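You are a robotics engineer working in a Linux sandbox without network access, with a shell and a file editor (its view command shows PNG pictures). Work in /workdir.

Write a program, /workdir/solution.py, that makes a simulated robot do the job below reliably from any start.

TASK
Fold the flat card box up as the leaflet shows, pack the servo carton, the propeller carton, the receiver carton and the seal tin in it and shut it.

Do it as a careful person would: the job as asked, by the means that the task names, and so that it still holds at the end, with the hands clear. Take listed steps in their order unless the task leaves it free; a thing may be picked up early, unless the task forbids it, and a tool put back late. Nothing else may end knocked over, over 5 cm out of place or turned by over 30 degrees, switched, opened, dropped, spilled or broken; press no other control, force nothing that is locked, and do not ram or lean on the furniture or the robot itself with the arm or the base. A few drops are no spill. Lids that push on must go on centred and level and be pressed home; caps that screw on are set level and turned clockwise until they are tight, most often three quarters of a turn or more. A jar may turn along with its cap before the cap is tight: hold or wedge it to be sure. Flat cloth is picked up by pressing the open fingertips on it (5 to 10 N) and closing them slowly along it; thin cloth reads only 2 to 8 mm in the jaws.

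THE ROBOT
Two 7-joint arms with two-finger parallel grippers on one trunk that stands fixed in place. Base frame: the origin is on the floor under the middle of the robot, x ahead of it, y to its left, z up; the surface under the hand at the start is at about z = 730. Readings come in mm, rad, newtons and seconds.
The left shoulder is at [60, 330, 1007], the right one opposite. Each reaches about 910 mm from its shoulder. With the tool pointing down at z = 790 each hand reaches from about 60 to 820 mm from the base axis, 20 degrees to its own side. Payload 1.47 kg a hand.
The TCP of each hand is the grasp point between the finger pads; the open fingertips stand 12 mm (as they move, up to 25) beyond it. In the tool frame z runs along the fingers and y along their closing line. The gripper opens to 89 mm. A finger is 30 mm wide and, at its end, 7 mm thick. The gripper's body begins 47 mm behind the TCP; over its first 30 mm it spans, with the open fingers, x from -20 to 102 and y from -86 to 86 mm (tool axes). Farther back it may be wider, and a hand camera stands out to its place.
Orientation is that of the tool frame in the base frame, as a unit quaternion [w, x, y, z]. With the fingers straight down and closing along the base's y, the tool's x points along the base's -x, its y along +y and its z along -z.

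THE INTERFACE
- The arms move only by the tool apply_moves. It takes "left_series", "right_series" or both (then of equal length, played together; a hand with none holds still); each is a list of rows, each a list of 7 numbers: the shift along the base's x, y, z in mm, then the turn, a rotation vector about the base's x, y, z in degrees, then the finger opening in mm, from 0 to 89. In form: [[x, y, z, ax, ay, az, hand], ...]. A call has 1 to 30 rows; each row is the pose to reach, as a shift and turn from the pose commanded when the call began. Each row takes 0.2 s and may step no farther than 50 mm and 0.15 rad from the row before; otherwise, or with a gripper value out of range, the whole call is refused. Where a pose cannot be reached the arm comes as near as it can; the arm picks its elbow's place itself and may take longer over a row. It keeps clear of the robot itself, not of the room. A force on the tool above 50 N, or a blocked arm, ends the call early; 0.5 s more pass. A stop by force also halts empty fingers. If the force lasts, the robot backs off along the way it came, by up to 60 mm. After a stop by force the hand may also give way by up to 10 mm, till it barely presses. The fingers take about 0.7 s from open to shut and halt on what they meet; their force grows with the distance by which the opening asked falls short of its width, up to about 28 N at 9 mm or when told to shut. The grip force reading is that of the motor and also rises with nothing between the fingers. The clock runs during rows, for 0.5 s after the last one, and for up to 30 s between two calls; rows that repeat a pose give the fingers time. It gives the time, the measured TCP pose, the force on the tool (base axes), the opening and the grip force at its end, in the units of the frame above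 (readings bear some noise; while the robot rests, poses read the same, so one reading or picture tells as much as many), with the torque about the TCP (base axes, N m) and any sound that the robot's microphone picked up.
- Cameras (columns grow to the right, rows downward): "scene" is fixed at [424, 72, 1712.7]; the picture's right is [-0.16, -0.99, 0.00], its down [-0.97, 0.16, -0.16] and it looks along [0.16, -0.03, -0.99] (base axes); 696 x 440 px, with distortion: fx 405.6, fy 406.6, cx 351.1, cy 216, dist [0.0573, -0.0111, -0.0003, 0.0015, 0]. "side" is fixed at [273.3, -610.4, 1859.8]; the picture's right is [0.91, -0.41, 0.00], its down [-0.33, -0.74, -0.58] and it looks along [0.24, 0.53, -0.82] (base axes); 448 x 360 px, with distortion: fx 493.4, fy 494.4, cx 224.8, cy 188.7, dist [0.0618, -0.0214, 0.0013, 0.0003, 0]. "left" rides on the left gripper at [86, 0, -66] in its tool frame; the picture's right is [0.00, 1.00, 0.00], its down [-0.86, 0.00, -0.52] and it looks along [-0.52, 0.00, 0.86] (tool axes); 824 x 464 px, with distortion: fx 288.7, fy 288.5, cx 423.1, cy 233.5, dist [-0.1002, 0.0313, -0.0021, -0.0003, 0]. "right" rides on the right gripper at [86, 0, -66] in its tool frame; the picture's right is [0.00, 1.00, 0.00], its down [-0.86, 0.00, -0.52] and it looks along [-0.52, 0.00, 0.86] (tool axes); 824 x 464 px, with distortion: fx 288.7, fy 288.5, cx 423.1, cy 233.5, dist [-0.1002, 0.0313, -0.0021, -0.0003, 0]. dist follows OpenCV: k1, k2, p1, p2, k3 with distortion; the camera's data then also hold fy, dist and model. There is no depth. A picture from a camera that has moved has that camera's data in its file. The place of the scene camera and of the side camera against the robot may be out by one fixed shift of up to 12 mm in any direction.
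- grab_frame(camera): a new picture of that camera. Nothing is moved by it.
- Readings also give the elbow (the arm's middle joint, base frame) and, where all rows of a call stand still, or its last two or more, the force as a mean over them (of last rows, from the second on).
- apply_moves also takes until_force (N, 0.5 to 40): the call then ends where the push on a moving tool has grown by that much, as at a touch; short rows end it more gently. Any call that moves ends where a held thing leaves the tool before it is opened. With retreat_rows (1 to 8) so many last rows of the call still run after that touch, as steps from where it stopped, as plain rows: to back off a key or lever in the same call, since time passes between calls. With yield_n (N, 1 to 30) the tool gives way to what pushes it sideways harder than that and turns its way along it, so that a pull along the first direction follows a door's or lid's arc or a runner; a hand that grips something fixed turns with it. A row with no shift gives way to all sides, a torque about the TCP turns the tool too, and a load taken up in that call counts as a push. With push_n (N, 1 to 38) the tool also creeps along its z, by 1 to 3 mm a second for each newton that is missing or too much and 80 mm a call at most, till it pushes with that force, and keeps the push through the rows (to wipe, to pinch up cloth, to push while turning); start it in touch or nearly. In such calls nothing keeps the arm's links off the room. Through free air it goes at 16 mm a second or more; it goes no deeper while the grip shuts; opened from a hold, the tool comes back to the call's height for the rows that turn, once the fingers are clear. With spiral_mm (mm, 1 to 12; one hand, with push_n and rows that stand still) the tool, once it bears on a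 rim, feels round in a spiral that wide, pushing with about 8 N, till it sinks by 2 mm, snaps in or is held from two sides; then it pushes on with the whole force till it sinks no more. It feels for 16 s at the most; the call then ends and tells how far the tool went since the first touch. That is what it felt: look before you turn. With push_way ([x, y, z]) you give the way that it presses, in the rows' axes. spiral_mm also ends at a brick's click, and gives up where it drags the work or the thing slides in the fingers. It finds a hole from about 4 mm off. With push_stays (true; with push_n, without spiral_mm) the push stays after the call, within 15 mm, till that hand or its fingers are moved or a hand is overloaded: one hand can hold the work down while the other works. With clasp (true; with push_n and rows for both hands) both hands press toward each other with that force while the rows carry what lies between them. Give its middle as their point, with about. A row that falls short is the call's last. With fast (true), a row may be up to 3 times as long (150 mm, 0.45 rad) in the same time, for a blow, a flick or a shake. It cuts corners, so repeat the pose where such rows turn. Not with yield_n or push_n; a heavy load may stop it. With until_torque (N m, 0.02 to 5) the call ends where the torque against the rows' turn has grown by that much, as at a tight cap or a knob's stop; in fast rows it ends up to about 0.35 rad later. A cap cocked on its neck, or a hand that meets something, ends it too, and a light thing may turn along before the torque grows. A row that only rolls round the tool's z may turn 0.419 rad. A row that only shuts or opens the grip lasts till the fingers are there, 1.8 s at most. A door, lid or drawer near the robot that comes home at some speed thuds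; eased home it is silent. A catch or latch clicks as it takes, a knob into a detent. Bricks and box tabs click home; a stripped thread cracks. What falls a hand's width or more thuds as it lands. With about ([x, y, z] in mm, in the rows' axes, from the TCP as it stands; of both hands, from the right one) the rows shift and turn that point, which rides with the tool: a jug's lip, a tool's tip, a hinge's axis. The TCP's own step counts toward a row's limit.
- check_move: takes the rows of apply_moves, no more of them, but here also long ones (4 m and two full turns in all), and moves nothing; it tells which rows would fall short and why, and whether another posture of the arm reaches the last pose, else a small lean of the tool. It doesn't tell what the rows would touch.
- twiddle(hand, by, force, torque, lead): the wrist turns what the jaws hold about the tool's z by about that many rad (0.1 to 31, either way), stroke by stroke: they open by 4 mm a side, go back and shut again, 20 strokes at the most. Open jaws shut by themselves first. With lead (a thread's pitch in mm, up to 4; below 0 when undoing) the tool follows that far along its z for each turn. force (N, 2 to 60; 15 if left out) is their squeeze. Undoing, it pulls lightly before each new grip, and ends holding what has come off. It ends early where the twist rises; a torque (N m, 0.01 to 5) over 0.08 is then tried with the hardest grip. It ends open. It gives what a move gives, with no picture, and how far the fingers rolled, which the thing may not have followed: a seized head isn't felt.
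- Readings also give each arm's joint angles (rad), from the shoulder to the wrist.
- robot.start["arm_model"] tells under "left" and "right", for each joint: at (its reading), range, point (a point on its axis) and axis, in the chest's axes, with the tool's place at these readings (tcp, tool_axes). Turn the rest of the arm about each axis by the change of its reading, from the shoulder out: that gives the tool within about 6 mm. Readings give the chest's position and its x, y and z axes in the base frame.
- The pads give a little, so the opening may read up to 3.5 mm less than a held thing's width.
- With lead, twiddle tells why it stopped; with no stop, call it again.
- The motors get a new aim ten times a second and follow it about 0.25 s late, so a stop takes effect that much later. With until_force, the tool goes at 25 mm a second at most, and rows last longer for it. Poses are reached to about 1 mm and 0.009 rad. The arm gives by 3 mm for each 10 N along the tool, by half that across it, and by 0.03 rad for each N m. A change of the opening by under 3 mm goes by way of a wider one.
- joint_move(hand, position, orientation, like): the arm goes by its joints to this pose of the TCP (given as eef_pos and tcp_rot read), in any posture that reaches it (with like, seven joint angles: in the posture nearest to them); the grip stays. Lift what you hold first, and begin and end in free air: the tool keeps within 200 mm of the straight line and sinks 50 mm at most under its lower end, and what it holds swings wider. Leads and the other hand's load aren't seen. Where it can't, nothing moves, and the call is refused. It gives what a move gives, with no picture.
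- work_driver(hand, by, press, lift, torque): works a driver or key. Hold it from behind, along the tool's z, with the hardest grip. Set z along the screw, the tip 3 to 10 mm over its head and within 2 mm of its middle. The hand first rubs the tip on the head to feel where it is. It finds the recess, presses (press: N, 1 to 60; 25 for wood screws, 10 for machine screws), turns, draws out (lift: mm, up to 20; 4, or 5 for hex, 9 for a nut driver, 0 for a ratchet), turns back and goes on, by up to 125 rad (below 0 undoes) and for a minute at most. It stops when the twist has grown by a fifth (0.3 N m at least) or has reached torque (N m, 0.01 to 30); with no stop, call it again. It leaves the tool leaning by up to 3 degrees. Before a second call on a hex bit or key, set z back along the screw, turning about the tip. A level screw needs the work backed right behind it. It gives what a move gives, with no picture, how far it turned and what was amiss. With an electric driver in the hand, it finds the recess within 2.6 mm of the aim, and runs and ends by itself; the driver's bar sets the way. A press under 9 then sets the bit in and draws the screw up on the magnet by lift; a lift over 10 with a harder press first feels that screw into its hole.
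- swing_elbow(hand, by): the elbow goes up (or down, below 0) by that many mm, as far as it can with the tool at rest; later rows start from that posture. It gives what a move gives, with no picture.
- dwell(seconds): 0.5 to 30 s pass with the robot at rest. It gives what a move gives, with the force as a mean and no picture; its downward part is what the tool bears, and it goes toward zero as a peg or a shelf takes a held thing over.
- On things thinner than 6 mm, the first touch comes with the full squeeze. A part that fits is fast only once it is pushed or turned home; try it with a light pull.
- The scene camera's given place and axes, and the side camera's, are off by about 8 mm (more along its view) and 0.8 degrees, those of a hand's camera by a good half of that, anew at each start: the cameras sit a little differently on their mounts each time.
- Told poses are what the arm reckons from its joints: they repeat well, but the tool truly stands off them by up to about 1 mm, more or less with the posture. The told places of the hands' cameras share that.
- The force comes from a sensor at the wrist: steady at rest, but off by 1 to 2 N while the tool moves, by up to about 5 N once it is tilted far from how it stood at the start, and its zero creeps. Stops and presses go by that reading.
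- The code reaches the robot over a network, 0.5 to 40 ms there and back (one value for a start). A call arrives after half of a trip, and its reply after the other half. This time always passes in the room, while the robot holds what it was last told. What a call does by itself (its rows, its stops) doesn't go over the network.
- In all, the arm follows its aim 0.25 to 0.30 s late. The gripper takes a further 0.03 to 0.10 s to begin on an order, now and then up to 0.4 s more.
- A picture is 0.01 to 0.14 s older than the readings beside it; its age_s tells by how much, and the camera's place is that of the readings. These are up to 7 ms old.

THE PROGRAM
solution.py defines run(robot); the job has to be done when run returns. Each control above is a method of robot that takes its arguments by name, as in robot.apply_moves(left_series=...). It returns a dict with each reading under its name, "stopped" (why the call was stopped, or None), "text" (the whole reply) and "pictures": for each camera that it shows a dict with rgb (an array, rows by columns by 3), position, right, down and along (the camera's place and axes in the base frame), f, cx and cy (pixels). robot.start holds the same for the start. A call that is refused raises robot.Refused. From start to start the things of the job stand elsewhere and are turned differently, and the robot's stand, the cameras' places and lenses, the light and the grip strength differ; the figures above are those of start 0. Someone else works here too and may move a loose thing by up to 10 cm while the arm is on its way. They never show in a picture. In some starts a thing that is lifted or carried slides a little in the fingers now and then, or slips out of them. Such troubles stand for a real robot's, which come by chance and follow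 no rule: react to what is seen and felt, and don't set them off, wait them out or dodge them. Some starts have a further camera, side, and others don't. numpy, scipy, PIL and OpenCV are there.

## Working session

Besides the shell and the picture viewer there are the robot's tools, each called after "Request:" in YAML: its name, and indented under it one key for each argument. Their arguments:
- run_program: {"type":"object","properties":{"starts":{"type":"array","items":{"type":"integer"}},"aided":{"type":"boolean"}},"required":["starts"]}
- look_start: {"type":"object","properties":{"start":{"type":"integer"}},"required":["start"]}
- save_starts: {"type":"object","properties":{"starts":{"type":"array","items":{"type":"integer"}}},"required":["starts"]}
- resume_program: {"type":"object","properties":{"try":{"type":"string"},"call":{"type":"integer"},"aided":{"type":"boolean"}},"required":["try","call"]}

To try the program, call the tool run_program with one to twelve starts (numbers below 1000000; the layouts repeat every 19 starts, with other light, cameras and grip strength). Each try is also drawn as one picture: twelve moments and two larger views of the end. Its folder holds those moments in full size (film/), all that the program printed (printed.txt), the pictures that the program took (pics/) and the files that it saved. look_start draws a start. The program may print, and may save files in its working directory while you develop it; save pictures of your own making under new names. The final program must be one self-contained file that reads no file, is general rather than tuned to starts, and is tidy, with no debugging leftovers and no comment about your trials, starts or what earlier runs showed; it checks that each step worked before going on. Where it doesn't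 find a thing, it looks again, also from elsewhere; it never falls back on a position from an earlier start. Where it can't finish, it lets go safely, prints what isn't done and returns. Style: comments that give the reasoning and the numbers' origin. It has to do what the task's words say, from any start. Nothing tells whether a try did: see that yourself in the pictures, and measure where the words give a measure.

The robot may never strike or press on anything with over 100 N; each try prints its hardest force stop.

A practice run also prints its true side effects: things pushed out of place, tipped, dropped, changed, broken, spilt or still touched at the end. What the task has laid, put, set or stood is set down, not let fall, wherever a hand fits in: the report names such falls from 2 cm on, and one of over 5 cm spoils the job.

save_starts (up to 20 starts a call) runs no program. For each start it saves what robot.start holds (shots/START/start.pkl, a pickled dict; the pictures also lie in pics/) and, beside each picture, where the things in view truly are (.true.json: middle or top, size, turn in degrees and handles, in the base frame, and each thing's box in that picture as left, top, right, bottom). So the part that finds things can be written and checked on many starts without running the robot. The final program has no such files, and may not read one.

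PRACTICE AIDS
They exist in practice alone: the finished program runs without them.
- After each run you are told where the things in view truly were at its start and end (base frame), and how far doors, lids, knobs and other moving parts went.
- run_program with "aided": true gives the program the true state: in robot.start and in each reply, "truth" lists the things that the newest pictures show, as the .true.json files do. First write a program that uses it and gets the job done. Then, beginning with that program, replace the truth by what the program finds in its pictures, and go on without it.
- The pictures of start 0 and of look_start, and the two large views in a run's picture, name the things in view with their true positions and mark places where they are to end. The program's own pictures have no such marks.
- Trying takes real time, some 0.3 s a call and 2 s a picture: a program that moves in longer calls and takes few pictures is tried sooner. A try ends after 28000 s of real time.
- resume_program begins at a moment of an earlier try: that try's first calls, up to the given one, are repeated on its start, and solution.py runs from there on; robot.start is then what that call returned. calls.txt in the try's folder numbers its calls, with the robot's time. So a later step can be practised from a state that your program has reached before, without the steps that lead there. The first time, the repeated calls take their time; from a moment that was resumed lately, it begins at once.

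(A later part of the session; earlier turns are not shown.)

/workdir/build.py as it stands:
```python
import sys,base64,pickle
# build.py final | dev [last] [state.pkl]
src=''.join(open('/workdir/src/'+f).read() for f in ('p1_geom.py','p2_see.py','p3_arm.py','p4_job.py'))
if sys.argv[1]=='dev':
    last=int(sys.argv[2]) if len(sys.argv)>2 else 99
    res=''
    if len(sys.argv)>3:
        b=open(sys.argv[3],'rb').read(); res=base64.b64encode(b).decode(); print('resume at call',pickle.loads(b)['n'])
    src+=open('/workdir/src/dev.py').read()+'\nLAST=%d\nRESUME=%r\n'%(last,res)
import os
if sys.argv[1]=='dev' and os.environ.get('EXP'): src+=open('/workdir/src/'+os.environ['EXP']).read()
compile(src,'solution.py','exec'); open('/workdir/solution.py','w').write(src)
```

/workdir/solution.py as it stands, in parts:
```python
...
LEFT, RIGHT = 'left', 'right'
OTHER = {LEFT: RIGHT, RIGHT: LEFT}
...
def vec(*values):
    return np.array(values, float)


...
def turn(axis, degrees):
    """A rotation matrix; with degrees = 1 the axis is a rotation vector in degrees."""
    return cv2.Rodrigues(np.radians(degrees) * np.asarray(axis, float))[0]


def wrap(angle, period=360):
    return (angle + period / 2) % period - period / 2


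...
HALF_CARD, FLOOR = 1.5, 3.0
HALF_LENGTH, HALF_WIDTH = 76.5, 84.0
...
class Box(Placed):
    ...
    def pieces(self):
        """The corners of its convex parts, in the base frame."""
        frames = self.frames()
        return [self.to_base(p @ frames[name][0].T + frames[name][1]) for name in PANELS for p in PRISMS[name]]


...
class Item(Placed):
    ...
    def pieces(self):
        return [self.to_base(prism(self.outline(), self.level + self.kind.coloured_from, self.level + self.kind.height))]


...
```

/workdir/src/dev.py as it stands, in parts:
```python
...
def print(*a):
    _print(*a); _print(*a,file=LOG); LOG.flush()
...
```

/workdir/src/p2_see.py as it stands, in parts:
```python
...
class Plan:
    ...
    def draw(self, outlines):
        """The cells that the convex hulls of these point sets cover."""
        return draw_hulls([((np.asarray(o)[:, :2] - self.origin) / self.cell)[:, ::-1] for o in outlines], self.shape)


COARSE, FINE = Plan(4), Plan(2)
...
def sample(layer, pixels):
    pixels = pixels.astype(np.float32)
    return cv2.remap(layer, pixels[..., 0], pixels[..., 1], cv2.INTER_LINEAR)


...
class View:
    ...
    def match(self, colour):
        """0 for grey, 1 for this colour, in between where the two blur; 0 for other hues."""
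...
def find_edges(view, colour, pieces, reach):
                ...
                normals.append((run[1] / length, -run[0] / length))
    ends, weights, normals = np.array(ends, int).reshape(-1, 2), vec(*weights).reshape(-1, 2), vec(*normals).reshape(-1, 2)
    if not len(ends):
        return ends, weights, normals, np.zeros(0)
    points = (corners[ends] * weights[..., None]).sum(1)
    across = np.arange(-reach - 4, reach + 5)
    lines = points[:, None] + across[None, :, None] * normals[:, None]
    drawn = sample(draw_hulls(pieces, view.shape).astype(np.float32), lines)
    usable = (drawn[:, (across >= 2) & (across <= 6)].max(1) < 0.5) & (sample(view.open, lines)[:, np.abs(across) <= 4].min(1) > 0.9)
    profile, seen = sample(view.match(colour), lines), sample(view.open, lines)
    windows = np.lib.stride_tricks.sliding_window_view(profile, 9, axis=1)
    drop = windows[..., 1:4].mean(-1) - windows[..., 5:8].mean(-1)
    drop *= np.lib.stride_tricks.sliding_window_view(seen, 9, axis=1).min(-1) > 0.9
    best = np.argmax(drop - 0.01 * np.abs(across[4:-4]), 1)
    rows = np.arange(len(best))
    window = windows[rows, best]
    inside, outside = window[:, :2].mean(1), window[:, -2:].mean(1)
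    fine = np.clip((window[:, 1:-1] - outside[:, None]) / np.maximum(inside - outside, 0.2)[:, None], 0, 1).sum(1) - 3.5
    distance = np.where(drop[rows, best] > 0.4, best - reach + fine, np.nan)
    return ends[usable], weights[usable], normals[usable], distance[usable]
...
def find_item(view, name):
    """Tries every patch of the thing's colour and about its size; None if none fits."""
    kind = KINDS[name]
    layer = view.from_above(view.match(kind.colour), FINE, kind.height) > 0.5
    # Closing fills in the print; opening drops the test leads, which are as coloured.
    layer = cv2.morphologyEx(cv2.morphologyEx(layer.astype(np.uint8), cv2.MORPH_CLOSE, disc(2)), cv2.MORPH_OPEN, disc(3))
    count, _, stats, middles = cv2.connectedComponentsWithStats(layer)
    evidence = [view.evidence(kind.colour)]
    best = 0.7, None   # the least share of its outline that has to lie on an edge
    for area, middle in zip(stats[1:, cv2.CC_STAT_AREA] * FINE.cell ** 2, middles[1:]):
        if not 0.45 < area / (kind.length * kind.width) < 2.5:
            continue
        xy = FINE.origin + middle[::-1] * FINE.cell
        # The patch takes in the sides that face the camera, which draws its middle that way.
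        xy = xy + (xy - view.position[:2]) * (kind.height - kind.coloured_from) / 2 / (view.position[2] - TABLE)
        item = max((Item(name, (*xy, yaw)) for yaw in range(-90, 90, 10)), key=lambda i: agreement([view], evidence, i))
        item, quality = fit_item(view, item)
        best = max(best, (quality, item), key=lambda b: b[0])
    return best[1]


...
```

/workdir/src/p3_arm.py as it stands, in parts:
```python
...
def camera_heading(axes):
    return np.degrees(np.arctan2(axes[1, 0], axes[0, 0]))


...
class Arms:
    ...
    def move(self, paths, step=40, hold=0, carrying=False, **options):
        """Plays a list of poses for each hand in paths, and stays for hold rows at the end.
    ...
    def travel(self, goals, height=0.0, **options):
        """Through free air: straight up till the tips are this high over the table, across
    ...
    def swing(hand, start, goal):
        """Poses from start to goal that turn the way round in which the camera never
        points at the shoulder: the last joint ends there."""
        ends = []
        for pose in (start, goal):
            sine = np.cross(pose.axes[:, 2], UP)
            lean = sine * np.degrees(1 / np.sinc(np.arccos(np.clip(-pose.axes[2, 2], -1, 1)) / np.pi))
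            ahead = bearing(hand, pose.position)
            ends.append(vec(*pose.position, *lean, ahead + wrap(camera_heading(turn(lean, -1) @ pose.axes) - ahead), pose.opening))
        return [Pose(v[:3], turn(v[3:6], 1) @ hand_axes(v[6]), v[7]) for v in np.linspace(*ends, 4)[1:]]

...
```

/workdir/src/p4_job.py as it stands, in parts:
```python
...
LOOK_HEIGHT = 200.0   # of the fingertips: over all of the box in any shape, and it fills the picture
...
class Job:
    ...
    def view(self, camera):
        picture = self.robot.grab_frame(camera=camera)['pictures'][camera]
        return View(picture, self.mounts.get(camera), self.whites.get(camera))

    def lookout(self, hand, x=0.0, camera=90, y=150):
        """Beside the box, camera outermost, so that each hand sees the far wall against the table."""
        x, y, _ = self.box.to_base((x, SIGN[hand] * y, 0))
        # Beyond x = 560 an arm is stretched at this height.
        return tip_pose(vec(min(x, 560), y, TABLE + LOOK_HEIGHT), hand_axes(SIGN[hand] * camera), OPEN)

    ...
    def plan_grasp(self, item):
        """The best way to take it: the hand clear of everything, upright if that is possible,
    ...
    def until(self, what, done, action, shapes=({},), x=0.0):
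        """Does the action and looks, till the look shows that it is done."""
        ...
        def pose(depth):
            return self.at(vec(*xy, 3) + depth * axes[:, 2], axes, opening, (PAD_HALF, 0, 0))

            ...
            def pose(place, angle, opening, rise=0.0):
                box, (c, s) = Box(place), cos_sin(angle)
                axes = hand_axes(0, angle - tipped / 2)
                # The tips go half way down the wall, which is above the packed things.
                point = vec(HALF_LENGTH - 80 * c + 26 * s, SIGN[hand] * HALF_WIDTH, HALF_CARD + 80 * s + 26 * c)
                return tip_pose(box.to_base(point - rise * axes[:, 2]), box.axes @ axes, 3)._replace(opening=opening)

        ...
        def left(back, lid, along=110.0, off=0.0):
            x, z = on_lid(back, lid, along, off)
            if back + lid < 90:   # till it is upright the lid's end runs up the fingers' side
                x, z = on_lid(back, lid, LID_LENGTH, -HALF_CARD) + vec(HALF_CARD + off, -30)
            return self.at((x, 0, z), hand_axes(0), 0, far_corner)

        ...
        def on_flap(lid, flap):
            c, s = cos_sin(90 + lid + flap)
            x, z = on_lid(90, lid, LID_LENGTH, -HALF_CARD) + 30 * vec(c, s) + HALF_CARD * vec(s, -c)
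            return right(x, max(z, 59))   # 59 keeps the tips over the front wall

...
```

```bash
cd /workdir && sed -n 860,1180p solution.py
```

```text
            if item.round:
                seen.place[2] = item.place[2]
            if seen.distance(item) < 8 and abs(seen.place[2] - item.place[2]) < 10:
                break
        else:
            raise Failed(f'the {name} does not lie still')
        self.arms.go(RIGHT, self.grasp_pose(grasp, seen, grasp.opening, 25), step=12)
        if self.arms.go(RIGHT, self.grasp_pose(grasp, seen, grasp.opening), step=5, hold=1, until_force=6):
            raise Failed(f'the fingers came down on something at the {name}')
        self.arms.grip(RIGHT, 0)
        if abs(self.arms.width(RIGHT) - grasp.width + 1) > 3.5:   # the pads give, so it reads a little less
            self.arms.grip(RIGHT, grasp.opening)
            raise Failed(f'the fingers did not shut on the {name}')
        held, quality = fit_item(self.view(RIGHT), seen)
        if quality < 0.3 or held.distance(seen) > 8:   # the slots have 8 mm to spare
            self.arms.grip(RIGHT, grasp.opening)
            raise Failed(f'the {name} is not held by its middle')
        return grasp._replace(item=seen)

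    def carry(self, grasp, *poses):
        """Moves the right hand, and checks that the thing is still in it."""
        self.arms.go(RIGHT, *poses, step=30, hold=1, carrying=True)
        if self.arms.width(RIGHT) < grasp.width - 5:
            raise Failed(f'the {grasp.item.name} slipped out')

    def bring(self, grasp, goal):
        """Carries the thing till it is over the goal: low, so that a slip does no harm, and by
        way of a lane beside the box, where the turning hand cannot meet the lid."""
        x, y, _ = self.box.to_own(grasp.item.to_base((0, 0, 0)))
        near_wall = max(abs(x), abs(y)) < 135
        start = self.grasp_pose(grasp, grasp.item, 0, OVER_WALL if near_wall else LOW)
        lane = shifted(start, vec(0, min(0, LANE - y), 0))
        self.carry(grasp, start, start, lane, *self.arms.swing(RIGHT, lane, self.grasp_pose(grasp, goal, 0, LOW)))

    def put(self, grasp, goal):
        """From above the goal: down till it touches, since it may have slid in the fingers; let go, and up."""
        self.carry(grasp, self.grasp_pose(grasp, goal, 0, LOW - 3))
        self.arms.go(RIGHT, self.grasp_pose(grasp, goal, 0, -6), step=3, until_force=3, carrying=True)
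        self.arms.grip(RIGHT, grasp.width + 7)
        self.arms.go(RIGHT, self.grasp_pose(grasp, goal, grasp.width + 7, 70), step=15)
        self.items[goal.name] = goal

    def work_area(self):
        """The cells where the box and the fingers will go: the blank's outline, with 70 mm more
        ahead for the front hook, 27 mm behind for the flap's and 18 mm to the sides."""
        area = COARSE.draw([np.vstack([Box(self.places[key]).to_base(prism(rectangle(-250, 335, -150, 150), 0, 0))
                                       for key in ('tray', 'lid')])])
        if self.station is None:   # the first side is folded where the box lies, and then it is slid
            swept = [p for place in np.linspace(self.box.place, self.places['tray'], 12) for p in Box(place).pieces()]
            swept.append(self.box.to_base(prism(rectangle(-15, 15, -172, -130), 0, 0)))
            area |= cv2.dilate(COARSE.draw(swept), disc(3))
        return area > 0

    def park(self, grasp):
        """Sets the held thing on the nearest bare spot that is out of the way and in easy reach."""
        item = grasp.item
        others = COARSE.draw([other.pieces()[0] for name, other in self.items.items() if name != item.name])
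        room = cv2.distanceTransform((self.free_table & ~self.work_area()).astype(np.uint8), cv2.DIST_C, 3) * COARSE.cell
        fingers = cv2.dilate(others, np.ones((19, 27), np.uint8)) == 0   # 36 mm along x, 52 mm along y
        good = fingers & (np.linalg.norm(COARSE.xy - SHOULDER[RIGHT], axis=-1) < REACH - 15) & (room > 20)
        if not good.any():
            raise Failed(f'there is no room to set the {item.name} aside')
        # room is the way to the nearest cell that is not free; with 40 mm any of the things lies wholly on free ones.
        cost = np.linalg.norm(COARSE.xy - item.place[:2], axis=-1) + 25 * np.maximum(0, 40 - room)
        xy = COARSE.xy[np.unravel_index(np.argmin(np.where(good, cost, np.inf)), COARSE.shape)]
        goal = Item(item.name, (*xy, -camera_heading(grasp.axes)))
        self.bring(grasp, goal)
        self.put(grasp, goal)

    def make_room(self):
        """Sets aside the loose things that lie in the work area."""
        for _ in range(3 * len(KINDS)):
            area = self.work_area()
            grasps = [self.plan_grasp(self.items[name]) for name in self.loose if area[COARSE.draw(self.items[name].pieces()) > 0].any()]
            if not grasps:
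                return
            try:
                self.park(self.pick(min(grasps, key=lambda g: g.cost).item.name))
            except Failed as trouble:
                self.recover(trouble)
                self.find_items(self.loose)
        raise Failed('things lie in the way of the box')

    # ------------------------------------------------------------ steps that are checked

    def recover(self, trouble):
        print('Trying again:', trouble)
        self.let_go(str(trouble))

    def let_go(self, trouble):
        """Takes both hands up out of the way; the one that pins the box goes last."""
        for hand in sorted(SIGN, key=lambda h: self.arms.force(h)[2]):
            try:
                if 'would meet' in trouble:
                    self.arms.take(self.robot.swing_elbow(hand=hand, by=300))
                self.withdraw(hand)
            except (Failed, self.robot.Refused):
                print(f'The {hand} hand could not be drawn back.')

    def withdraw(self, hand):
        """Opens the fingers if they hold something, and backs a low hand out along them."""
        self.arms.sync(hand)
        pose = self.arms.aim[hand]
        width = self.arms.width(hand)
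        if pose.opening < min(width - 2, 10):   # the fingers are shut on something
            if width > 30:   # a carton or the tin, which is set down first
                self.arms.go(hand, shifted(pose, UP * (TABLE + tip_length(width) - pose.position[2])), step=4, until_force=3)
            self.arms.grip(hand, width + 12)
            pose = self.arms.aim[hand]
        if pose.position[2] < TABLE + 120:
            self.arms.go(hand, shifted(pose, -80 * pose.axes[:, 2]), step=15, hold=1)
            self.arms.sync(hand)   # a push that stayed has moved the commanded pose

    def until(self, what, done, action, shapes=({},), x=0.0):
        """Does the action and looks, till the look shows that it is done."""
        for attempt in range(TRIES):
            if done():
                return
            try:
                self.make_room()
                action(attempt)
            except Failed as trouble:
                self.recover(trouble)
            self.look(shapes, x)
        if not done():
            raise Failed(what)

    def pin(self, hand, xy, camera, lean, opening=70):
        """Presses the box on the table with the open fingertips' corners. The hand leans away
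        from the work, and keeps pressing while the other one moves."""
        axes = hand_axes(camera, lean)

        def pose(depth):
            return self.at(vec(*xy, 3) + depth * axes[:, 2], axes, opening, (PAD_HALF, 0, 0))

        self.bring_back()
        self.arms.travel({hand: pose(-70)}, LOOK_HEIGHT - 20)
        self.check_place(OTHER[hand])
        self.arms.go(hand, pose(-5), step=20, hold=1)
        self.arms.go(hand, pose(7), step=3, hold=2)   # the arm's give makes about 10 N of that
        # Friction then holds against the 11 N of a hook; the force stop is at 50 N.
        self.arms.go(hand, self.arms.aim[hand], hold=2, push_n=25, push_stays=True, push_way=[0, 0, -1])
        self.check_place(OTHER[hand])

    def release(self, worker):
        """The working hand goes up first, so that the box is pinned as long as it is near."""
        pose = self.arms.aim[worker]
        self.arms.go(worker, shifted(pose, UP * max(0, TABLE + 110 - pose.position[2])))
        self.withdraw(OTHER[worker])

    def box_is_at(self, place, slack=1):
        """The places are planned with 8 mm and 4 degrees to spare."""
        return (np.abs(self.box.place - place) < slack * vec(8, 8, 4)).all()

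    def bring_back(self):
        """The box may have been moved from the place where the arms reach all of it."""
        if self.station is not None and not self.box_is_at(self.station, 3):
            self.move_box(self.station)

    def move_box(self, goal, lay_flat=False):
        """Pinches a side wall and slides the box to the goal; a tipped tray can be laid flat first."""
        hand = LEFT if self.box.angles['left side'] else RIGHT

        def done():
            return self.box_is_at(goal) and not (lay_flat and self.box.angles['tray'] > 5)

        def action(_):
            tipped = self.box.angles['tray']
            end = 0 if lay_flat else tipped

            def pose(place, angle, opening, rise=0.0):
                box, (c, s) = Box(place), cos_sin(angle)
                axes = hand_axes(0, angle - tipped / 2)
                # The tips go half way down the wall, which is above the packed things.
                point = vec(HALF_LENGTH - 80 * c + 26 * s, SIGN[hand] * HALF_WIDTH, HALF_CARD + 80 * s + 26 * c)
                return tip_pose(box.to_base(point - rise * axes[:, 2]), box.axes @ axes, 3)._replace(opening=opening)

            self.arms.travel({hand: pose(self.box.place, tipped, 40, 55), OTHER[hand]: self.lookout(OTHER[hand], y=220)}, LOOK_HEIGHT)
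            self.check_place(OTHER[hand])
            place = self.box.place
            self.arms.go(hand, pose(place, tipped, 40, 40), pose(place, tipped, 40), step=15)
            self.arms.grip(hand, 0)
            if not 0.5 < self.arms.width(hand) < 6:   # one layer of card
                raise Failed('the fingers did not shut on the wall')
            self.box = Box(goal, {**self.box.angles, 'tray': end, 'back wall': self.box.angles['back wall'] + tipped - end})
            # It is raised by 1.5 mm, so that it glides.
            self.arms.go(hand, *(pose(place, a, 0, 1.5) for a in steps(tipped, end, 4)),
                         *(pose(p, end, 0, 1.5) for p in np.linspace(place, goal, 10)), pose(goal, end, 0), step=10, hold=1)
            self.arms.grip(hand, 28)
            self.arms.go(hand, pose(goal, end, 28, 60), step=15)

        self.until('the box cannot be moved', done, action)
        self.station = goal

    # ------------------------------------------------------------ creases

    def feel_table(self, hand, pose):
        """The tips' height when they just touch the table; pose(z) is a spot clear of the card."""
        self.arms.travel({hand: pose(8)}, LOOK_HEIGHT - 20)
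        if not self.arms.go(hand, pose(-4), step=2, until_force=3):
            raise Failed('the table was not felt')
        height = self.tip(hand)[2]
        if height > 2.2:   # more than the arm's error, less than the card
            raise Failed('the fingers came down on something')
        self.arms.go(hand, pose(height + 0.1))
        return height + 0.1

    def crease(self, hand, name, length, along, hook_camera, push_camera, over):
        """Folds a panel that lies on the table, with the shut fingers, to the angle over.

        Nothing fits under flat card. So the fingers press against its edge and rise, and
        friction takes the edge along. It springs back, but stays open enough for the
        fingers to get under it, and from there they push it over.

        length is the panel's, from hinge to edge, and along shifts the spot along the hinge.
        The two cameras are the hand's headings while it hooks and while it pushes."""
        panel = PANELS[name]
        out = heading(panel.heading)
        hinge = vec(*panel.hinge, 0) + along
        narrow = (-PAD_HALF * round(cos_sin(hook_camera - panel.heading)[0]), 0, 0)
        contact = length - 11   # where the fingers bear on the panel, from its hinge
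        table = 0.0

        def hook(distance, height):
            return self.at(hinge + distance * out + height * UP, hand_axes(hook_camera), 0, narrow)

        def push(angle):
            c, s = cos_sin(angle)
            camera = np.interp(angle, [55, 90], [hook_camera, push_camera])
            if angle <= 90:   # the edge runs up the fingers' side
                distance = length * c + HALF_CARD + finger_reach(*cos_sin(camera - panel.heading))
                height, lean = min(length * s - 10, contact), 0
            elif (push_camera - panel.heading) % 180 == 0:   # a pad's corner bears on the panel
                distance, height, lean = contact * c + HALF_CARD * s + PAD_HALF, contact * s + HALF_CARD * (1 - c), 0
            else:   # a pad's round end does, once the bar behind it is clear
                distance = contact * c + (HALF_CARD + PAD_END) * s + PAD_END + np.interp(angle, [90, 125], [FINGER - PAD, 0])
                height = contact * s + HALF_CARD - (HALF_CARD + PAD_END) * c - PAD_END
                lean = np.interp(angle, [90, 130], [0, 10])
            return self.at(hinge + distance * out + (table + height) * UP, hand_axes(camera, lean, panel.heading))

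        angle = self.box.angles[name]
        if angle < 45:   # too low for the fingers to come down behind it
            table = self.feel_table(hand, lambda z: hook(length + 8, z))
            if angle < 8:   # and too flat for them to get under it
                self.arms.go(hand, hook(length - 4, table), step=2, hold=2)
                # Where the fingers halt is the edge, which corrects the cameras' error.
                hinge = hinge + ((self.tip(hand, narrow) - hinge) @ out + 0.3 - length) * out
                # The arm's give turns 8.5 mm of overlap into about 11 N on the edge.
                arc = [(length - 8.5) * vec(*cos_sin(a)) for a in steps(0, 45, 3)]
                self.arms.go(hand, hook(length - 8.5, table), step=2, hold=1)
                self.arms.go(hand, *(hook(d, table + z) for d, z in arc), hold=1)
                self.arms.go(hand, hook(length + 10, 35), step=8)
                self.arms.go(hand, hook(length + 10, table + 1), step=8)
            self.arms.go(hand, hook(length, table + 1), hook(length - 3, table + 2), step=6, hold=1)
            self.arms.go(hand, *(hook(length * cos_sin(a)[0] - 3, length * cos_sin(a)[1] - 8) for a in steps(15, 55, 5)))
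            angle = 60
        else:
            angle = min(angle - 10, 85)
            clear = self.box.axes @ out * 10
            self.arms.travel({hand: shifted(push(angle), clear + 50 * UP)}, LOOK_HEIGHT - 20)
            self.arms.go(hand, shifted(push(angle), clear), step=15)
        self.arms.go(hand, *(push(a) for a in steps(angle, over, 8)), step=10, hold=2)
        self.arms.wait(25)   # the crease goes on setting while it is held
        self.arms.go(hand, *(push(a) for a in steps(over, 90, 10)), shifted(push(90), self.box.axes @ out * 22), hold=1)

    def fold(self, name, least, over, worker, pinning, *crease, x=0.0):
        """Creases a panel, farther each time, till it stands at the least angle by itself.
        pinning holds the arguments of pin for the other hand, crease those of crease."""
        def action(attempt):
            self.pin(OTHER[worker], *pinning)
            self.crease(worker, name, *crease, min(over + 6 * attempt * (self.box.angles[name] > 45), 168))
            self.release(worker)

        self.until(f'the {name} is not folded', lambda: self.box.angles[name] >= least, action,
                   [{name: angle} for angle in range(0, 126, 5)], x)

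    def fold_sides(self):
        # A crease keeps about 0.6 of the angle that it was bent to. The sides should not
        # pass square, or the inner wall and the wings would land on them.
        for hand in (RIGHT, LEFT):
            sign = SIGN[hand]
            self.fold(hand + ' side', 80, 155, hand, ((0, -58 * sign), -90 * sign, 15), 48.4, 0, 90 * sign, 90 * sign)
            self.box.angles.update({hand + ' front ear': -10, hand + ' back ear': -10})   # they lag behind their side
            if hand == RIGHT:   # now there is a wall to take it by
                self.move_box(self.places['tray'])

    def sweep_ear(self, hand, end, over):
        """The shut fingers go round the ear's upright hinge, outside it, and press it past square."""
        sign = SIGN[hand]
        # Pressing an ear over bends its side back out to about 82 degrees.
        side = turn((1, 0, 0), sign * (min(self.box.angles[hand + ' side'], 82) - 90))

        def pose(angle, spare=0.0, height=13.0):
            # 36 mm from the hinge the ear has its full height still; the tips stay 10 mm over the floor.
            c, s = cos_sin(angle)
            point = vec(end * 73.3, 0, height) + 36 * vec(end * c, -sign * s, 0)
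            point += (HALF_CARD + finger_reach(s, c) + spare) * vec(end * s, sign * c, 0)
            return self.at(vec(0, sign * HALF_WIDTH, HALF_CARD) + side @ point, side @ hand_axes(0))

        start = self.box.angles[hand + (' back ear' if end > 0 else ' front ear')] - 15
        self.arms.travel({hand: pose(start, 9, 70)}, 75)
        if self.arms.go(hand, pose(start, 9), step=10, until_force=8):
            raise Failed('the fingers came down on an ear')
        self.arms.go(hand, *(pose(a) for a in steps(start, over, 10)), hold=2)
        self.arms.wait(6)
        self.arms.go(hand, *(pose(a) for a in steps(over, 70, 10)), pose(70, 5), pose(70, 5, 75))

    def fold_ears(self):
        """From 70 degrees on, the front and back wall push the ears the rest of the way."""
        for hand, sign in SIGN.items():
            ears = {hand + ' back ear': 1, hand + ' front ear': -1}

            def action(attempt):
                self.pin(OTHER[hand], (0, -58 * sign), -90 * sign, 15)
                for name, end in ears.items():
                    if self.box.angles[name] < 70:
                        self.sweep_ear(hand, end, 152 + 4 * attempt)
                self.release(hand)

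            angles = (-10, 15, 35, 55, 70, 85, 100)
            self.until(f'the {hand} ears are not folded in', lambda: min(self.box.angles[e] for e in ears) >= 70, action,
```

```bash
cd /workdir && sed -n 1180,1478p solution.py
```

```text
            self.until(f'the {hand} ears are not folded in', lambda: min(self.box.angles[e] for e in ears) >= 70, action,
                       [dict(zip(ears, (a, b))) for a in angles for b in angles])

    # ------------------------------------------------------------ the front wall

    @staticmethod
    def on_inner_wall(wall, top, inner, along, off=HALF_CARD):
        """(x, z) of a point this far along the inner wall and off its middle plane, outward."""
        point = vec(-HALF_LENGTH, HALF_CARD)
        for angle, length in ((wall, WALL), (wall + top, WALL_TOP), (wall + top + inner, along)):
            c, s = cos_sin(angle)
            point = point + length * vec(-c, s)
        return point - off * vec(s, c)

    def curl_front(self):
        """Front wall, wall top and inner wall share a bend and so spring back flat from a
        small one; the edge must not be let go. One finger lifts a tab by friction, then the
        hand rolls so that the other finger's tip is well under the edge and takes over."""
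        opening, apart = 45, 45 + PAD   # wide enough for a roll of 15 degrees to lower the second tip by 13 mm

        def pose(x, z, second=False, roll=0.0, yaw=0.0):
            # The first finger meets the middle of the left tab, the second the edge between the tabs.
            return self.at((x, 40 - apart * second, z), turn(UP, yaw) @ hand_axes(0, roll, -90), opening,
                           (PAD_HALF, apart * (second - 0.5), 0))

        # The tab's edge is at x = -179. The finger feels the table 8 mm off it, then the edge itself.
        table = self.feel_table(RIGHT, lambda z: pose(-187, z))
        self.arms.go(RIGHT, pose(-175, table), step=2, hold=2)
        error = self.tip(RIGHT, (PAD_HALF, 0, 0))[0] - 0.3 + 179
        # The three creases bend by 1 : 0.9 : 0.85, as their distances from the edge do.
        arc = [self.on_inner_wall(a, 0.9 * a, 0.85 * a, INNER_WALL + TAB) + vec(error + 5.5, table) for a in range(9)]
        self.arms.go(RIGHT, pose(*arc[0]), step=2, hold=1)
        self.arms.go(RIGHT, *(pose(*point) for point in arc[1:]), hold=2)
        self.arms.go(RIGHT, *(pose(*arc[-1], roll=roll) for roll in steps(3, 15, 3)), hold=1)
        # The yaw brings the second finger 7 mm in under the edge. It then rises 14 mm below the edge's arc.
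        self.arms.go(RIGHT, *(pose(*arc[-1], roll=15, yaw=yaw) for yaw in steps(2, 8, 2)), hold=1)
        arc = [self.on_inner_wall(a, 0.8 * a, 0.7 * a, INNER_WALL) + vec(error + 4, -14) for a in steps(12, 48, 6)]
        self.arms.go(RIGHT, *(pose(*point, True, 15, 8) for point in arc), step=4, hold=2)
        self.arms.go(RIGHT, pose(-200, 75, True, 15), step=10)

    def raise_front(self):
        """Stands the curled wall up. The open fingers end with one outside the front wall and
        one on the inner wall. They tilt only as they move off from the robot, since the left
        shoulder may be near."""
        def pose(x, z, tilt, finger=1):
            return self.at((x, PINCH_Y, z), hand_axes(-90, tilt, 180), 45, (0, -finger * (22.5 + PAD_END), PAD_END))

        self.arms.travel({RIGHT: pose(-195, 113, 0)}, 100)
        self.check_place(RIGHT, [{}] + CURLED)   # the box creeps a few mm under the curling
        if self.box.angles['wall top'] + self.box.angles['inner wall'] < 55:
            # The inner wall sticks up, and is pushed along. The two upper creases take half of the bend each.
            path = [pose(-195, 33, 0)]
            for wall, bend, tilt in ((25, 16, 8), (45, 25, 14), (70, 38, 20), (90, 50, 20), (90, 70, 20)):
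                path.append(pose(*self.on_inner_wall(wall, bend / 2, bend / 2, 36, HALF_CARD + PAD_END), tilt))
        else:   # it was rolled before and points inward, so the outer finger has to push
            path = [pose(-150, 100, 20, -1)]
            for wall in steps(self.box.angles['front wall'] - 10, 90, 8):
                c, s = cos_sin(wall)
                path.append(pose(-HALF_LENGTH - 46 * c - 5 * s, HALF_CARD + 46 * s - 5 * c, np.interp(wall, [50, 90], [35, 20]), -1))
        self.arms.go(RIGHT, path[0], step=20)
        self.arms.go(RIGHT, *path[1:], step=6)

    def roll_front(self):
        """The inner finger pushes the inner wall over and down, till the two fingers pinch the double wall."""
        def pose(bend):
            # The finger works toward the edge, for the most leverage in the pinch.
            along, tilt = np.interp(bend, [100, 150], [36, 41]), np.interp(bend, [90, 150], [20, 6])
            x, z = self.on_inner_wall(90, bend / 2, bend / 2, along, HALF_CARD + PAD_END)
            opening = (x + HALF_LENGTH + HALF_CARD + PAD_END) / cos_sin(tilt)[0] - PAD
            return self.at((x, PINCH_Y, z), hand_axes(-90, tilt, 180), opening, (0, -opening / 2 - PAD_END, PAD_END))

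        def pinch(x, z, opening=0):
            return self.at((x, PINCH_Y, z), hand_axes(-90), opening)

        self.arms.go(RIGHT, *(pose(bend) for bend in steps(90, 150, 10)), step=3, hold=2)
        self.arms.go(RIGHT, pinch(-70, 15, 22), step=3, hold=1)   # the double wall's middle will be at x = -73
        # The tabs drag on the floor before they reach their slots. A pull toward the robot
        # adds to the grip, and each new grip, low down, takes them a little farther.
        self.arms.go(RIGHT, pinch(-76, 15), step=3, hold=3)
        for _ in range(6):
            if self.arms.width(RIGHT) < 10.5:   # the double wall is 9.7 mm thick
                return
            self.arms.go(RIGHT, pinch(-72, 9, self.arms.width(RIGHT) + 2), hold=2)
            self.arms.go(RIGHT, pinch(-77, 9), hold=3)
        if self.arms.width(RIGHT) > 12:
            raise Failed('the inner wall does not come up to the front wall')

    def seat_tabs(self):
        """The right hand keeps the tabs over their slots, with a light grip and no pull. The
        left leaves its pin and presses on the wall top, leaning away from the other hand."""
        def pose(x, y, z):
            return self.at((x, y, z), hand_axes(0, 45, 90), 0, (0, -PAD_END, PAD_END))

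        self.arms.go(RIGHT, self.arms.measured(RIGHT)._replace(opening=6), hold=1)
        self.withdraw(LEFT)
        x = self.tip(RIGHT)[0]
        self.arms.go(LEFT, pose(50, 75, 100), pose(x, 65, 85), step=25, hold=1)
        self.arms.sync(LEFT)
        self.arms.go(LEFT, pose(x, 60, 59), step=8, hold=1)   # 4 mm over the wall
        for push in (18, 26, 34):   # no harder than the tabs need
            self.arms.go(LEFT, self.arms.aim[LEFT], hold=5, push_n=push, push_stays=True, push_way=[0, 0, -1])
            if 'click' in self.arms.heard:
                break
        self.arms.grip(RIGHT, 25)

    def fold_front(self):
        """The tabs cannot be seen in their slots, so it is their click that tells."""
        def done():
            return self.box.angles['front wall'] > 85 and 'click' in self.arms.heard

        def action(_):
            self.pin(LEFT, (45, 0), 0, 22)   # leaning as far as the back ears allow
            if self.box.angles['front wall'] < 12:
                self.curl_front()
            self.raise_front()
            self.roll_front()
            self.seat_tabs()
            self.release(RIGHT)

        self.arms.heard = ''
        self.until('the front wall is not locked', done, action, CURLED + [ROLLED])

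    # ------------------------------------------------------------ the lid

    def fold_back(self):
        """The back wall is too short to hook with the lid on it. Instead the lid is pinned
        and the tray is tipped up on end about the same crease."""
        def pose(angle, overlap):
            # A fingertip bears on the front wall, 35 mm up it. The overlap gives the friction that lifts it.
            c, s = cos_sin(angle)
            radius = 2 * HALF_LENGTH + HALF_CARD + PAD_END - overlap
            return self.at((HALF_LENGTH - radius * c + 35 * s, -45, HALF_CARD + radius * s + 35 * c),
                           hand_axes(-90, 10 * c, 180), 0, (0, -PAD_END, PAD_END))

        def action(_):
            self.pin(LEFT, (205, 58), 90, 20)
            start = self.box.angles['tray']
            self.arms.travel({RIGHT: pose(start, -15)}, LOOK_HEIGHT - 20)
            self.arms.go(RIGHT, pose(start, 3), step=3, hold=1)
            self.arms.go(RIGHT, *(pose(a, np.interp(a, [0, 30], [3, 5])) for a in steps(start, 90, 3)), hold=2)
            self.arms.wait(20)
            self.arms.go(RIGHT, *(pose(a, 3) for a in steps(85, 35, 5)), pose(35, -25), hold=1)
            self.release(RIGHT)

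        self.move_box(self.places['lid'])
        # The crease keeps some 40 degrees, and either the tray or the lid stays up; shutting bends it the rest of the way.
        self.until('the back wall is not creased', lambda: self.box.angles['tray'] > 28, action,
                   [{'tray': angle * up, 'back wall': angle * (1 - up)} for angle in range(0, 71, 4) for up in (1, 0)], 100)

    def fold_lid(self):
        # The other hand pins the lid, on the far side from the panel.
        # The wings must stand square or more, or they land on the sides. The camera is inward
        # for the hook, clear of whatever stands beside the box, and then turns out of the way.
        self.fold('right wing', 88, 162, RIGHT, ((205, 58), 90, 20), 39.5, vec(200, 0, 0), 90, 0, x=130)
        self.fold('left wing', 88, 162, LEFT, ((170, -50), -90, 25, 60), 39.5, vec(195, 0, 0), -90, 0, x=130)
        # The flap must stay short of square: its rubbing on the front wall keeps the lid shut.
        self.fold('flap', 55, 130, LEFT, ((170, -50), -90, 25, 60), 39.8, vec(0, 35, 0), 0, 0, x=130)
        self.move_box(self.places['lid'], lay_flat=True)

    # ------------------------------------------------------------ packing and shutting

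    def check_packing(self, tidy):
        """Looks into the box from right over it. What is not in there stays to be packed. So
        does a thing that has fallen in, if tidy is asked for and the fingers can get at it."""
        self.arms.travel({RIGHT: self.at((0, 26, 150), hand_axes(-90), OPEN)}, LOOK_HEIGHT)   # no wall hides the floor from here
        view, loose = self.view(RIGHT), []
        inside = FINE.draw([self.box.to_base(prism(rectangle(-66, 70, -80, 80), 0, 0))]) > 0
        for name, kind in KINDS.items():
            patch = FINE.xy[inside & (view.from_above(view.match(kind.colour), FINE, kind.height) > 0.7)]
            is_in = len(patch) * FINE.cell ** 2 > 120   # mm2: half of what the tin shows if it stands on its rim
            if is_in and name not in self.loose:
                continue
            item = find_item(view, name)
            if item:
                self.items[name] = Item(name, item.place, FLOOR * is_in)
            elif is_in:   # it is on edge or aslant; the others have to keep off it
                self.items[name] = Item(name, (*patch.mean(0), 0), FLOOR)
            if not is_in or (tidy and item and self.plan_grasp(self.items[name]).cost < TOUCHING):
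                loose.append(name)
        self.loose = loose

    def pack_one(self, name):
        grasp = self.pick(name)
        if not grasp.packs:   # it is set down where it can be taken the right way
            self.park(grasp)
            return
        x, y = KINDS[name].slot

        def goal(across):
            return Item(name, (*self.box.to_base((x, across, 0))[:2], self.box.place[2] - camera_heading(grasp.axes)), FLOOR)

        def room(across):   # 55 mm between two middles is enough
            return min([55] + [goal(across).distance(other) for other in self.items.values() if other.name != name])

        y = max((y, -y), key=room)   # the far slot while it is free, so that nothing is carried over a packed thing
        self.bring(grasp, goal(LANE))
        try:
            self.check_place(LEFT)
        except Failed:
            self.park(grasp._replace(item=goal(LANE)))
            raise
        self.carry(grasp, *(self.grasp_pose(grasp, goal(across), 0, OVER_WALL) for across in (-150, -150, y)))
        self.put(grasp, goal(y))
        self.loose.remove(name)

    def pack(self):
        def effort(name):   # near things first, which clears the way for the others
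            return self.plan_grasp(self.items[name]).cost + self.items[name].distance(self.box) / 5

        self.find_items(KINDS)
        for attempt in range(2 * TRIES):
            try:
                self.bring_back()
                self.arms.travel({LEFT: self.lookout(LEFT, y=240)})
                for _ in range(3 * len(KINDS)):
                    if self.loose:
                        self.pack_one(min(self.loose, key=effort))
            except Failed as trouble:
                self.recover(trouble)
                self.look()
                self.arms.travel({LEFT: self.lookout(LEFT, y=240)})
            self.check_packing(tidy=attempt < TRIES)
            if not self.loose:
                return
        raise Failed('not packed: ' + ', '.join(self.loose))

    def shut_lid(self, _):
        """The left hand pushes the lid up and over while the right keeps the box from sliding.
        Then the right tucks the flap in behind the front wall, and presses the lid home."""
        far_corner, near_corner = (-PAD_HALF, 0, 0), (PAD_HALF, 0, 0)

        def on_lid(back, lid, along, off=0.0):
            """(x, z) of a point on the lid's outside, this far along it and off it."""
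            c, s = cos_sin(back + lid)
            return vec(HALF_LENGTH, HALF_CARD) + WALL * vec(*cos_sin(back)) + along * vec(c, s) + (HALF_CARD + off) * vec(s, -c)

        def left(back, lid, along=110.0, off=0.0):
            x, z = on_lid(back, lid, along, off)
            if back + lid < 90:   # till it is upright the lid's end runs up the fingers' side
                x, z = on_lid(back, lid, LID_LENGTH, -HALF_CARD) + vec(HALF_CARD + off, -30)
            return self.at((x, 0, z), hand_axes(0), 0, far_corner)

        def right(x, z, touch=far_corner):
            return self.at((x, 0, z), hand_axes(180, 20), 0, touch)

        def on_flap(lid, flap):
            c, s = cos_sin(90 + lid + flap)
            x, z = on_lid(90, lid, LID_LENGTH, -HALF_CARD) + 30 * vec(c, s) + HALF_CARD * vec(s, -c)
            return right(x, max(z, 59))   # 59 keeps the tips over the front wall

        self.bring_back()
        back = self.box.angles['back wall']
        self.arms.travel({RIGHT: self.at((-110, -150, LOOK_HEIGHT), hand_axes(180))})
        self.arms.travel({RIGHT: right(-100, 35)}, 110)
        self.check_place(LEFT)
        self.arms.travel({LEFT: left(back, 0, off=30)}, LOOK_HEIGHT)
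        self.arms.go(RIGHT, right(-79, 35), step=8, hold=1)   # just touching the front wall
        self.arms.go(LEFT, *(left(*shape) for shape in ((back, 0), (60, 2), (80, 6), (90, 15), (90, 30), (90, 45))),
                     left(90, 50, 85), left(90, 55, 55), step=8, hold=1)
        # From here on the left hand's push points down enough to hold the box by itself.
        self.arms.go(RIGHT, right(-110, 35), right(-110, 105), hold=1)
        # With the lid at 63 degrees the flap swings clear over the front wall, and can be bent in past square.
        self.arms.go(LEFT, left(90, 63, 55), step=4, hold=1)
        self.arms.go(RIGHT, *(on_flap(63, a) for a in steps(40, 105, 5)), step=8, hold=1)
        lids = (68, 72, 76, 80)   # by the last of these the flap's edge is behind the wall
        self.arms.move({LEFT: [left(90, a, 55) for a in lids], RIGHT: [on_flap(a, min(105, 182 - a)) for a in lids]}, step=2, hold=1)
        self.arms.go(RIGHT, right(-90, 62), right(-110, 100), step=10)
        self.arms.go(LEFT, *(left(90, a, 55) for a in (84, 87, 90)), step=1.5, hold=1)
        # The shut lid's top is at z = 51, so 49 presses it home; it is held so while its creases set.
        self.arms.go(RIGHT, right(-60, 100, near_corner), right(-60, 62, near_corner), hold=1)
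        self.arms.go(RIGHT, right(-60, 49, near_corner), step=2, hold=2)
        self.arms.go(LEFT, left(90, 90, 55, 80), step=10)
        self.arms.wait(10)
        self.arms.go(RIGHT, right(-60, 60, near_corner), step=3)
        self.arms.go(RIGHT, right(-60, 120, near_corner), self.at((-110, -150, LOOK_HEIGHT), hand_axes(180)))

    def shut(self):
        """The two angles add up to 180 degrees when the lid lies level."""
        self.move_box(self.places['shut'])
        shapes = [{'back wall': back, 'lid': lid} for back in (45, 60, 75, 89) for lid in (0, 15, 30, 45, 60, 70, 80, 85, 90)]
        self.until('the lid is not shut', lambda: self.box.angles['back wall'] + self.box.angles['lid'] > 174, self.shut_lid, shapes)


STEPS = ((Job.survey, 'finding the things'), (Job.make_room, 'making room'),
         (Job.fold_sides, 'folding the sides'), (Job.fold_ears, 'folding the ears'), (Job.fold_front, 'folding the front wall'),
         (Job.fold_back, 'folding the back wall'), (Job.fold_lid, 'folding the wings and the flap'),
         (Job.pack, 'packing'), (Job.shut, 'shutting the lid'))


def run(robot):
    job = Job(robot)
    for number, (step, _) in enumerate(STEPS):
        try:
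            step(job)
        except (Failed, robot.Refused) as trouble:
            print(f'Stopped: {trouble}. Not done:', ', '.join(text for _, text in STEPS[number:]))
            job.let_go(str(trouble))
            return
    print('The box is folded, packed and shut.')
```

```bash
cd /workdir && python3 - <<'EOF'
import re
def rep(f, a, b):
    s=open(f).read(); assert s.count(a)==1,(f,a,s.count(a)); open(f,'w').write(s.replace(a,b))
rep('src/p2_see.py',"""    usable = (drawn[:, (across >= 2) & (across <= 6)].max(1) < 0.5) & (sample(view.open, lines)[:, np.abs(across) <= 4].min(1) > 0.9)
    profile, seen = sample(view.match(colour), lines), sample(view.open, lines)
""","""    profile, seen = sample(view.match(colour), lines), sample(view.open, lines)
    usable = (drawn[:, (across >= 2) & (across <= 6)].max(1) < 0.5) & (seen[:, np.abs(across) <= 4].min(1) > 0.9)
""")
rep('src/p3_arm.py',"""            ends.append(vec(*pose.position, *lean, ahead + wrap(camera_heading(turn(lean, -1) @ pose.axes) - ahead), pose.opening))
""","""            camera = ahead + wrap(camera_heading(turn(lean, -1) @ pose.axes) - ahead)
            ends.append(vec(*pose.position, *lean, camera, pose.opening))
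""")
rep('src/p4_job.py',"""            grasps = [self.plan_grasp(self.items[name]) for name in self.loose if area[COARSE.draw(self.items[name].pieces()) > 0].any()]
""","""            grasps = [self.plan_grasp(self.items[name]) for name in self.loose
                      if area[COARSE.draw(self.items[name].pieces()) > 0].any()]
""")
rep('src/p4_job.py',"""            self.arms.travel({hand: pose(self.box.place, tipped, 40, 55), OTHER[hand]: self.lookout(OTHER[hand], y=220)}, LOOK_HEIGHT)
""","""            self.arms.travel({hand: pose(self.box.place, tipped, 40, 55),
                              OTHER[hand]: self.lookout(OTHER[hand], y=220)}, LOOK_HEIGHT)
""")
rep('src/p4_job.py',"""                path.append(pose(-HALF_LENGTH - 46 * c - 5 * s, HALF_CARD + 46 * s - 5 * c, np.interp(wall, [50, 90], [35, 20]), -1))
""","""                tilt = np.interp(wall, [50, 90], [35, 20])
                path.append(pose(-HALF_LENGTH - 46 * c - 5 * s, HALF_CARD + 46 * s - 5 * c, tilt, -1))
""")
rep('src/p4_job.py',"""        self.arms.move({LEFT: [left(90, a, 55) for a in lids], RIGHT: [on_flap(a, min(105, 182 - a)) for a in lids]}, step=2, hold=1)
""","""        self.arms.move({LEFT: [left(90, a, 55) for a in lids],
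                        RIGHT: [on_flap(a, min(105, 182 - a)) for a in lids]}, step=2, hold=1)
""")
rep('src/p4_job.py',"""        self.until('the lid is not shut', lambda: self.box.angles['back wall'] + self.box.angles['lid'] > 174, self.shut_lid, shapes)
""","""        self.until('the lid is not shut', lambda: self.box.angles['back wall'] + self.box.angles['lid'] > 174,
                   self.shut_lid, shapes)
""")
EOF
python3 build.py final && python3 -m py_compile solution.py && awk 'length>130' solution.py | wc -l
python3 - <<'EOF'
import ast,re,collections
src=open('/workdir/solution.py').read()
t=ast.parse(src)
names=collections.Counter(re.findall(r'[A-Za-z_][A-Za-z_0-9]*',src))
for n in ast.walk(t):
    if isinstance(n,(ast.FunctionDef,ast.ClassDef)) and names[n.name]<2: print('unused def',n.name)
    if isinstance(n,ast.Name) and isinstance(n.ctx,ast.Store) and names[n.id]<2: print('unused name',n.id,n.lineno)
# locals unused
for f in ast.walk(t):
    if isinstance(f,ast.FunctionDef):
        st={n.id for n in ast.walk(f) if isinstance(n,ast.Name) and isinstance(n.ctx,ast.Store)}|{a.arg for a in f.args.args}
        ld={n.id for n in ast.walk(f) if isinstance(n,ast.Name) and isinstance(n.ctx,ast.Load)}
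        u=st-ld-{'_','self'}
        if u: print(f.name,u)
EOF
cp solution.py good/sol_050_final.py; rm -rf good/src_050; cp -r src good/src_050
```

```text
0
find_item {'count'}
```

```bash
cd /workdir && sed -i 's/    count, _, stats, middles = cv2.connectedComponentsWithStats(layer)/    _, _, stats, middles = cv2.connectedComponentsWithStats(layer)/' src/p2_see.py && python3 build.py final && python3 -m py_compile solution.py && cp solution.py good/sol_050_final.py && rm -rf good/src_050 && cp -r src good/src_050
```

```text
(no output)
```

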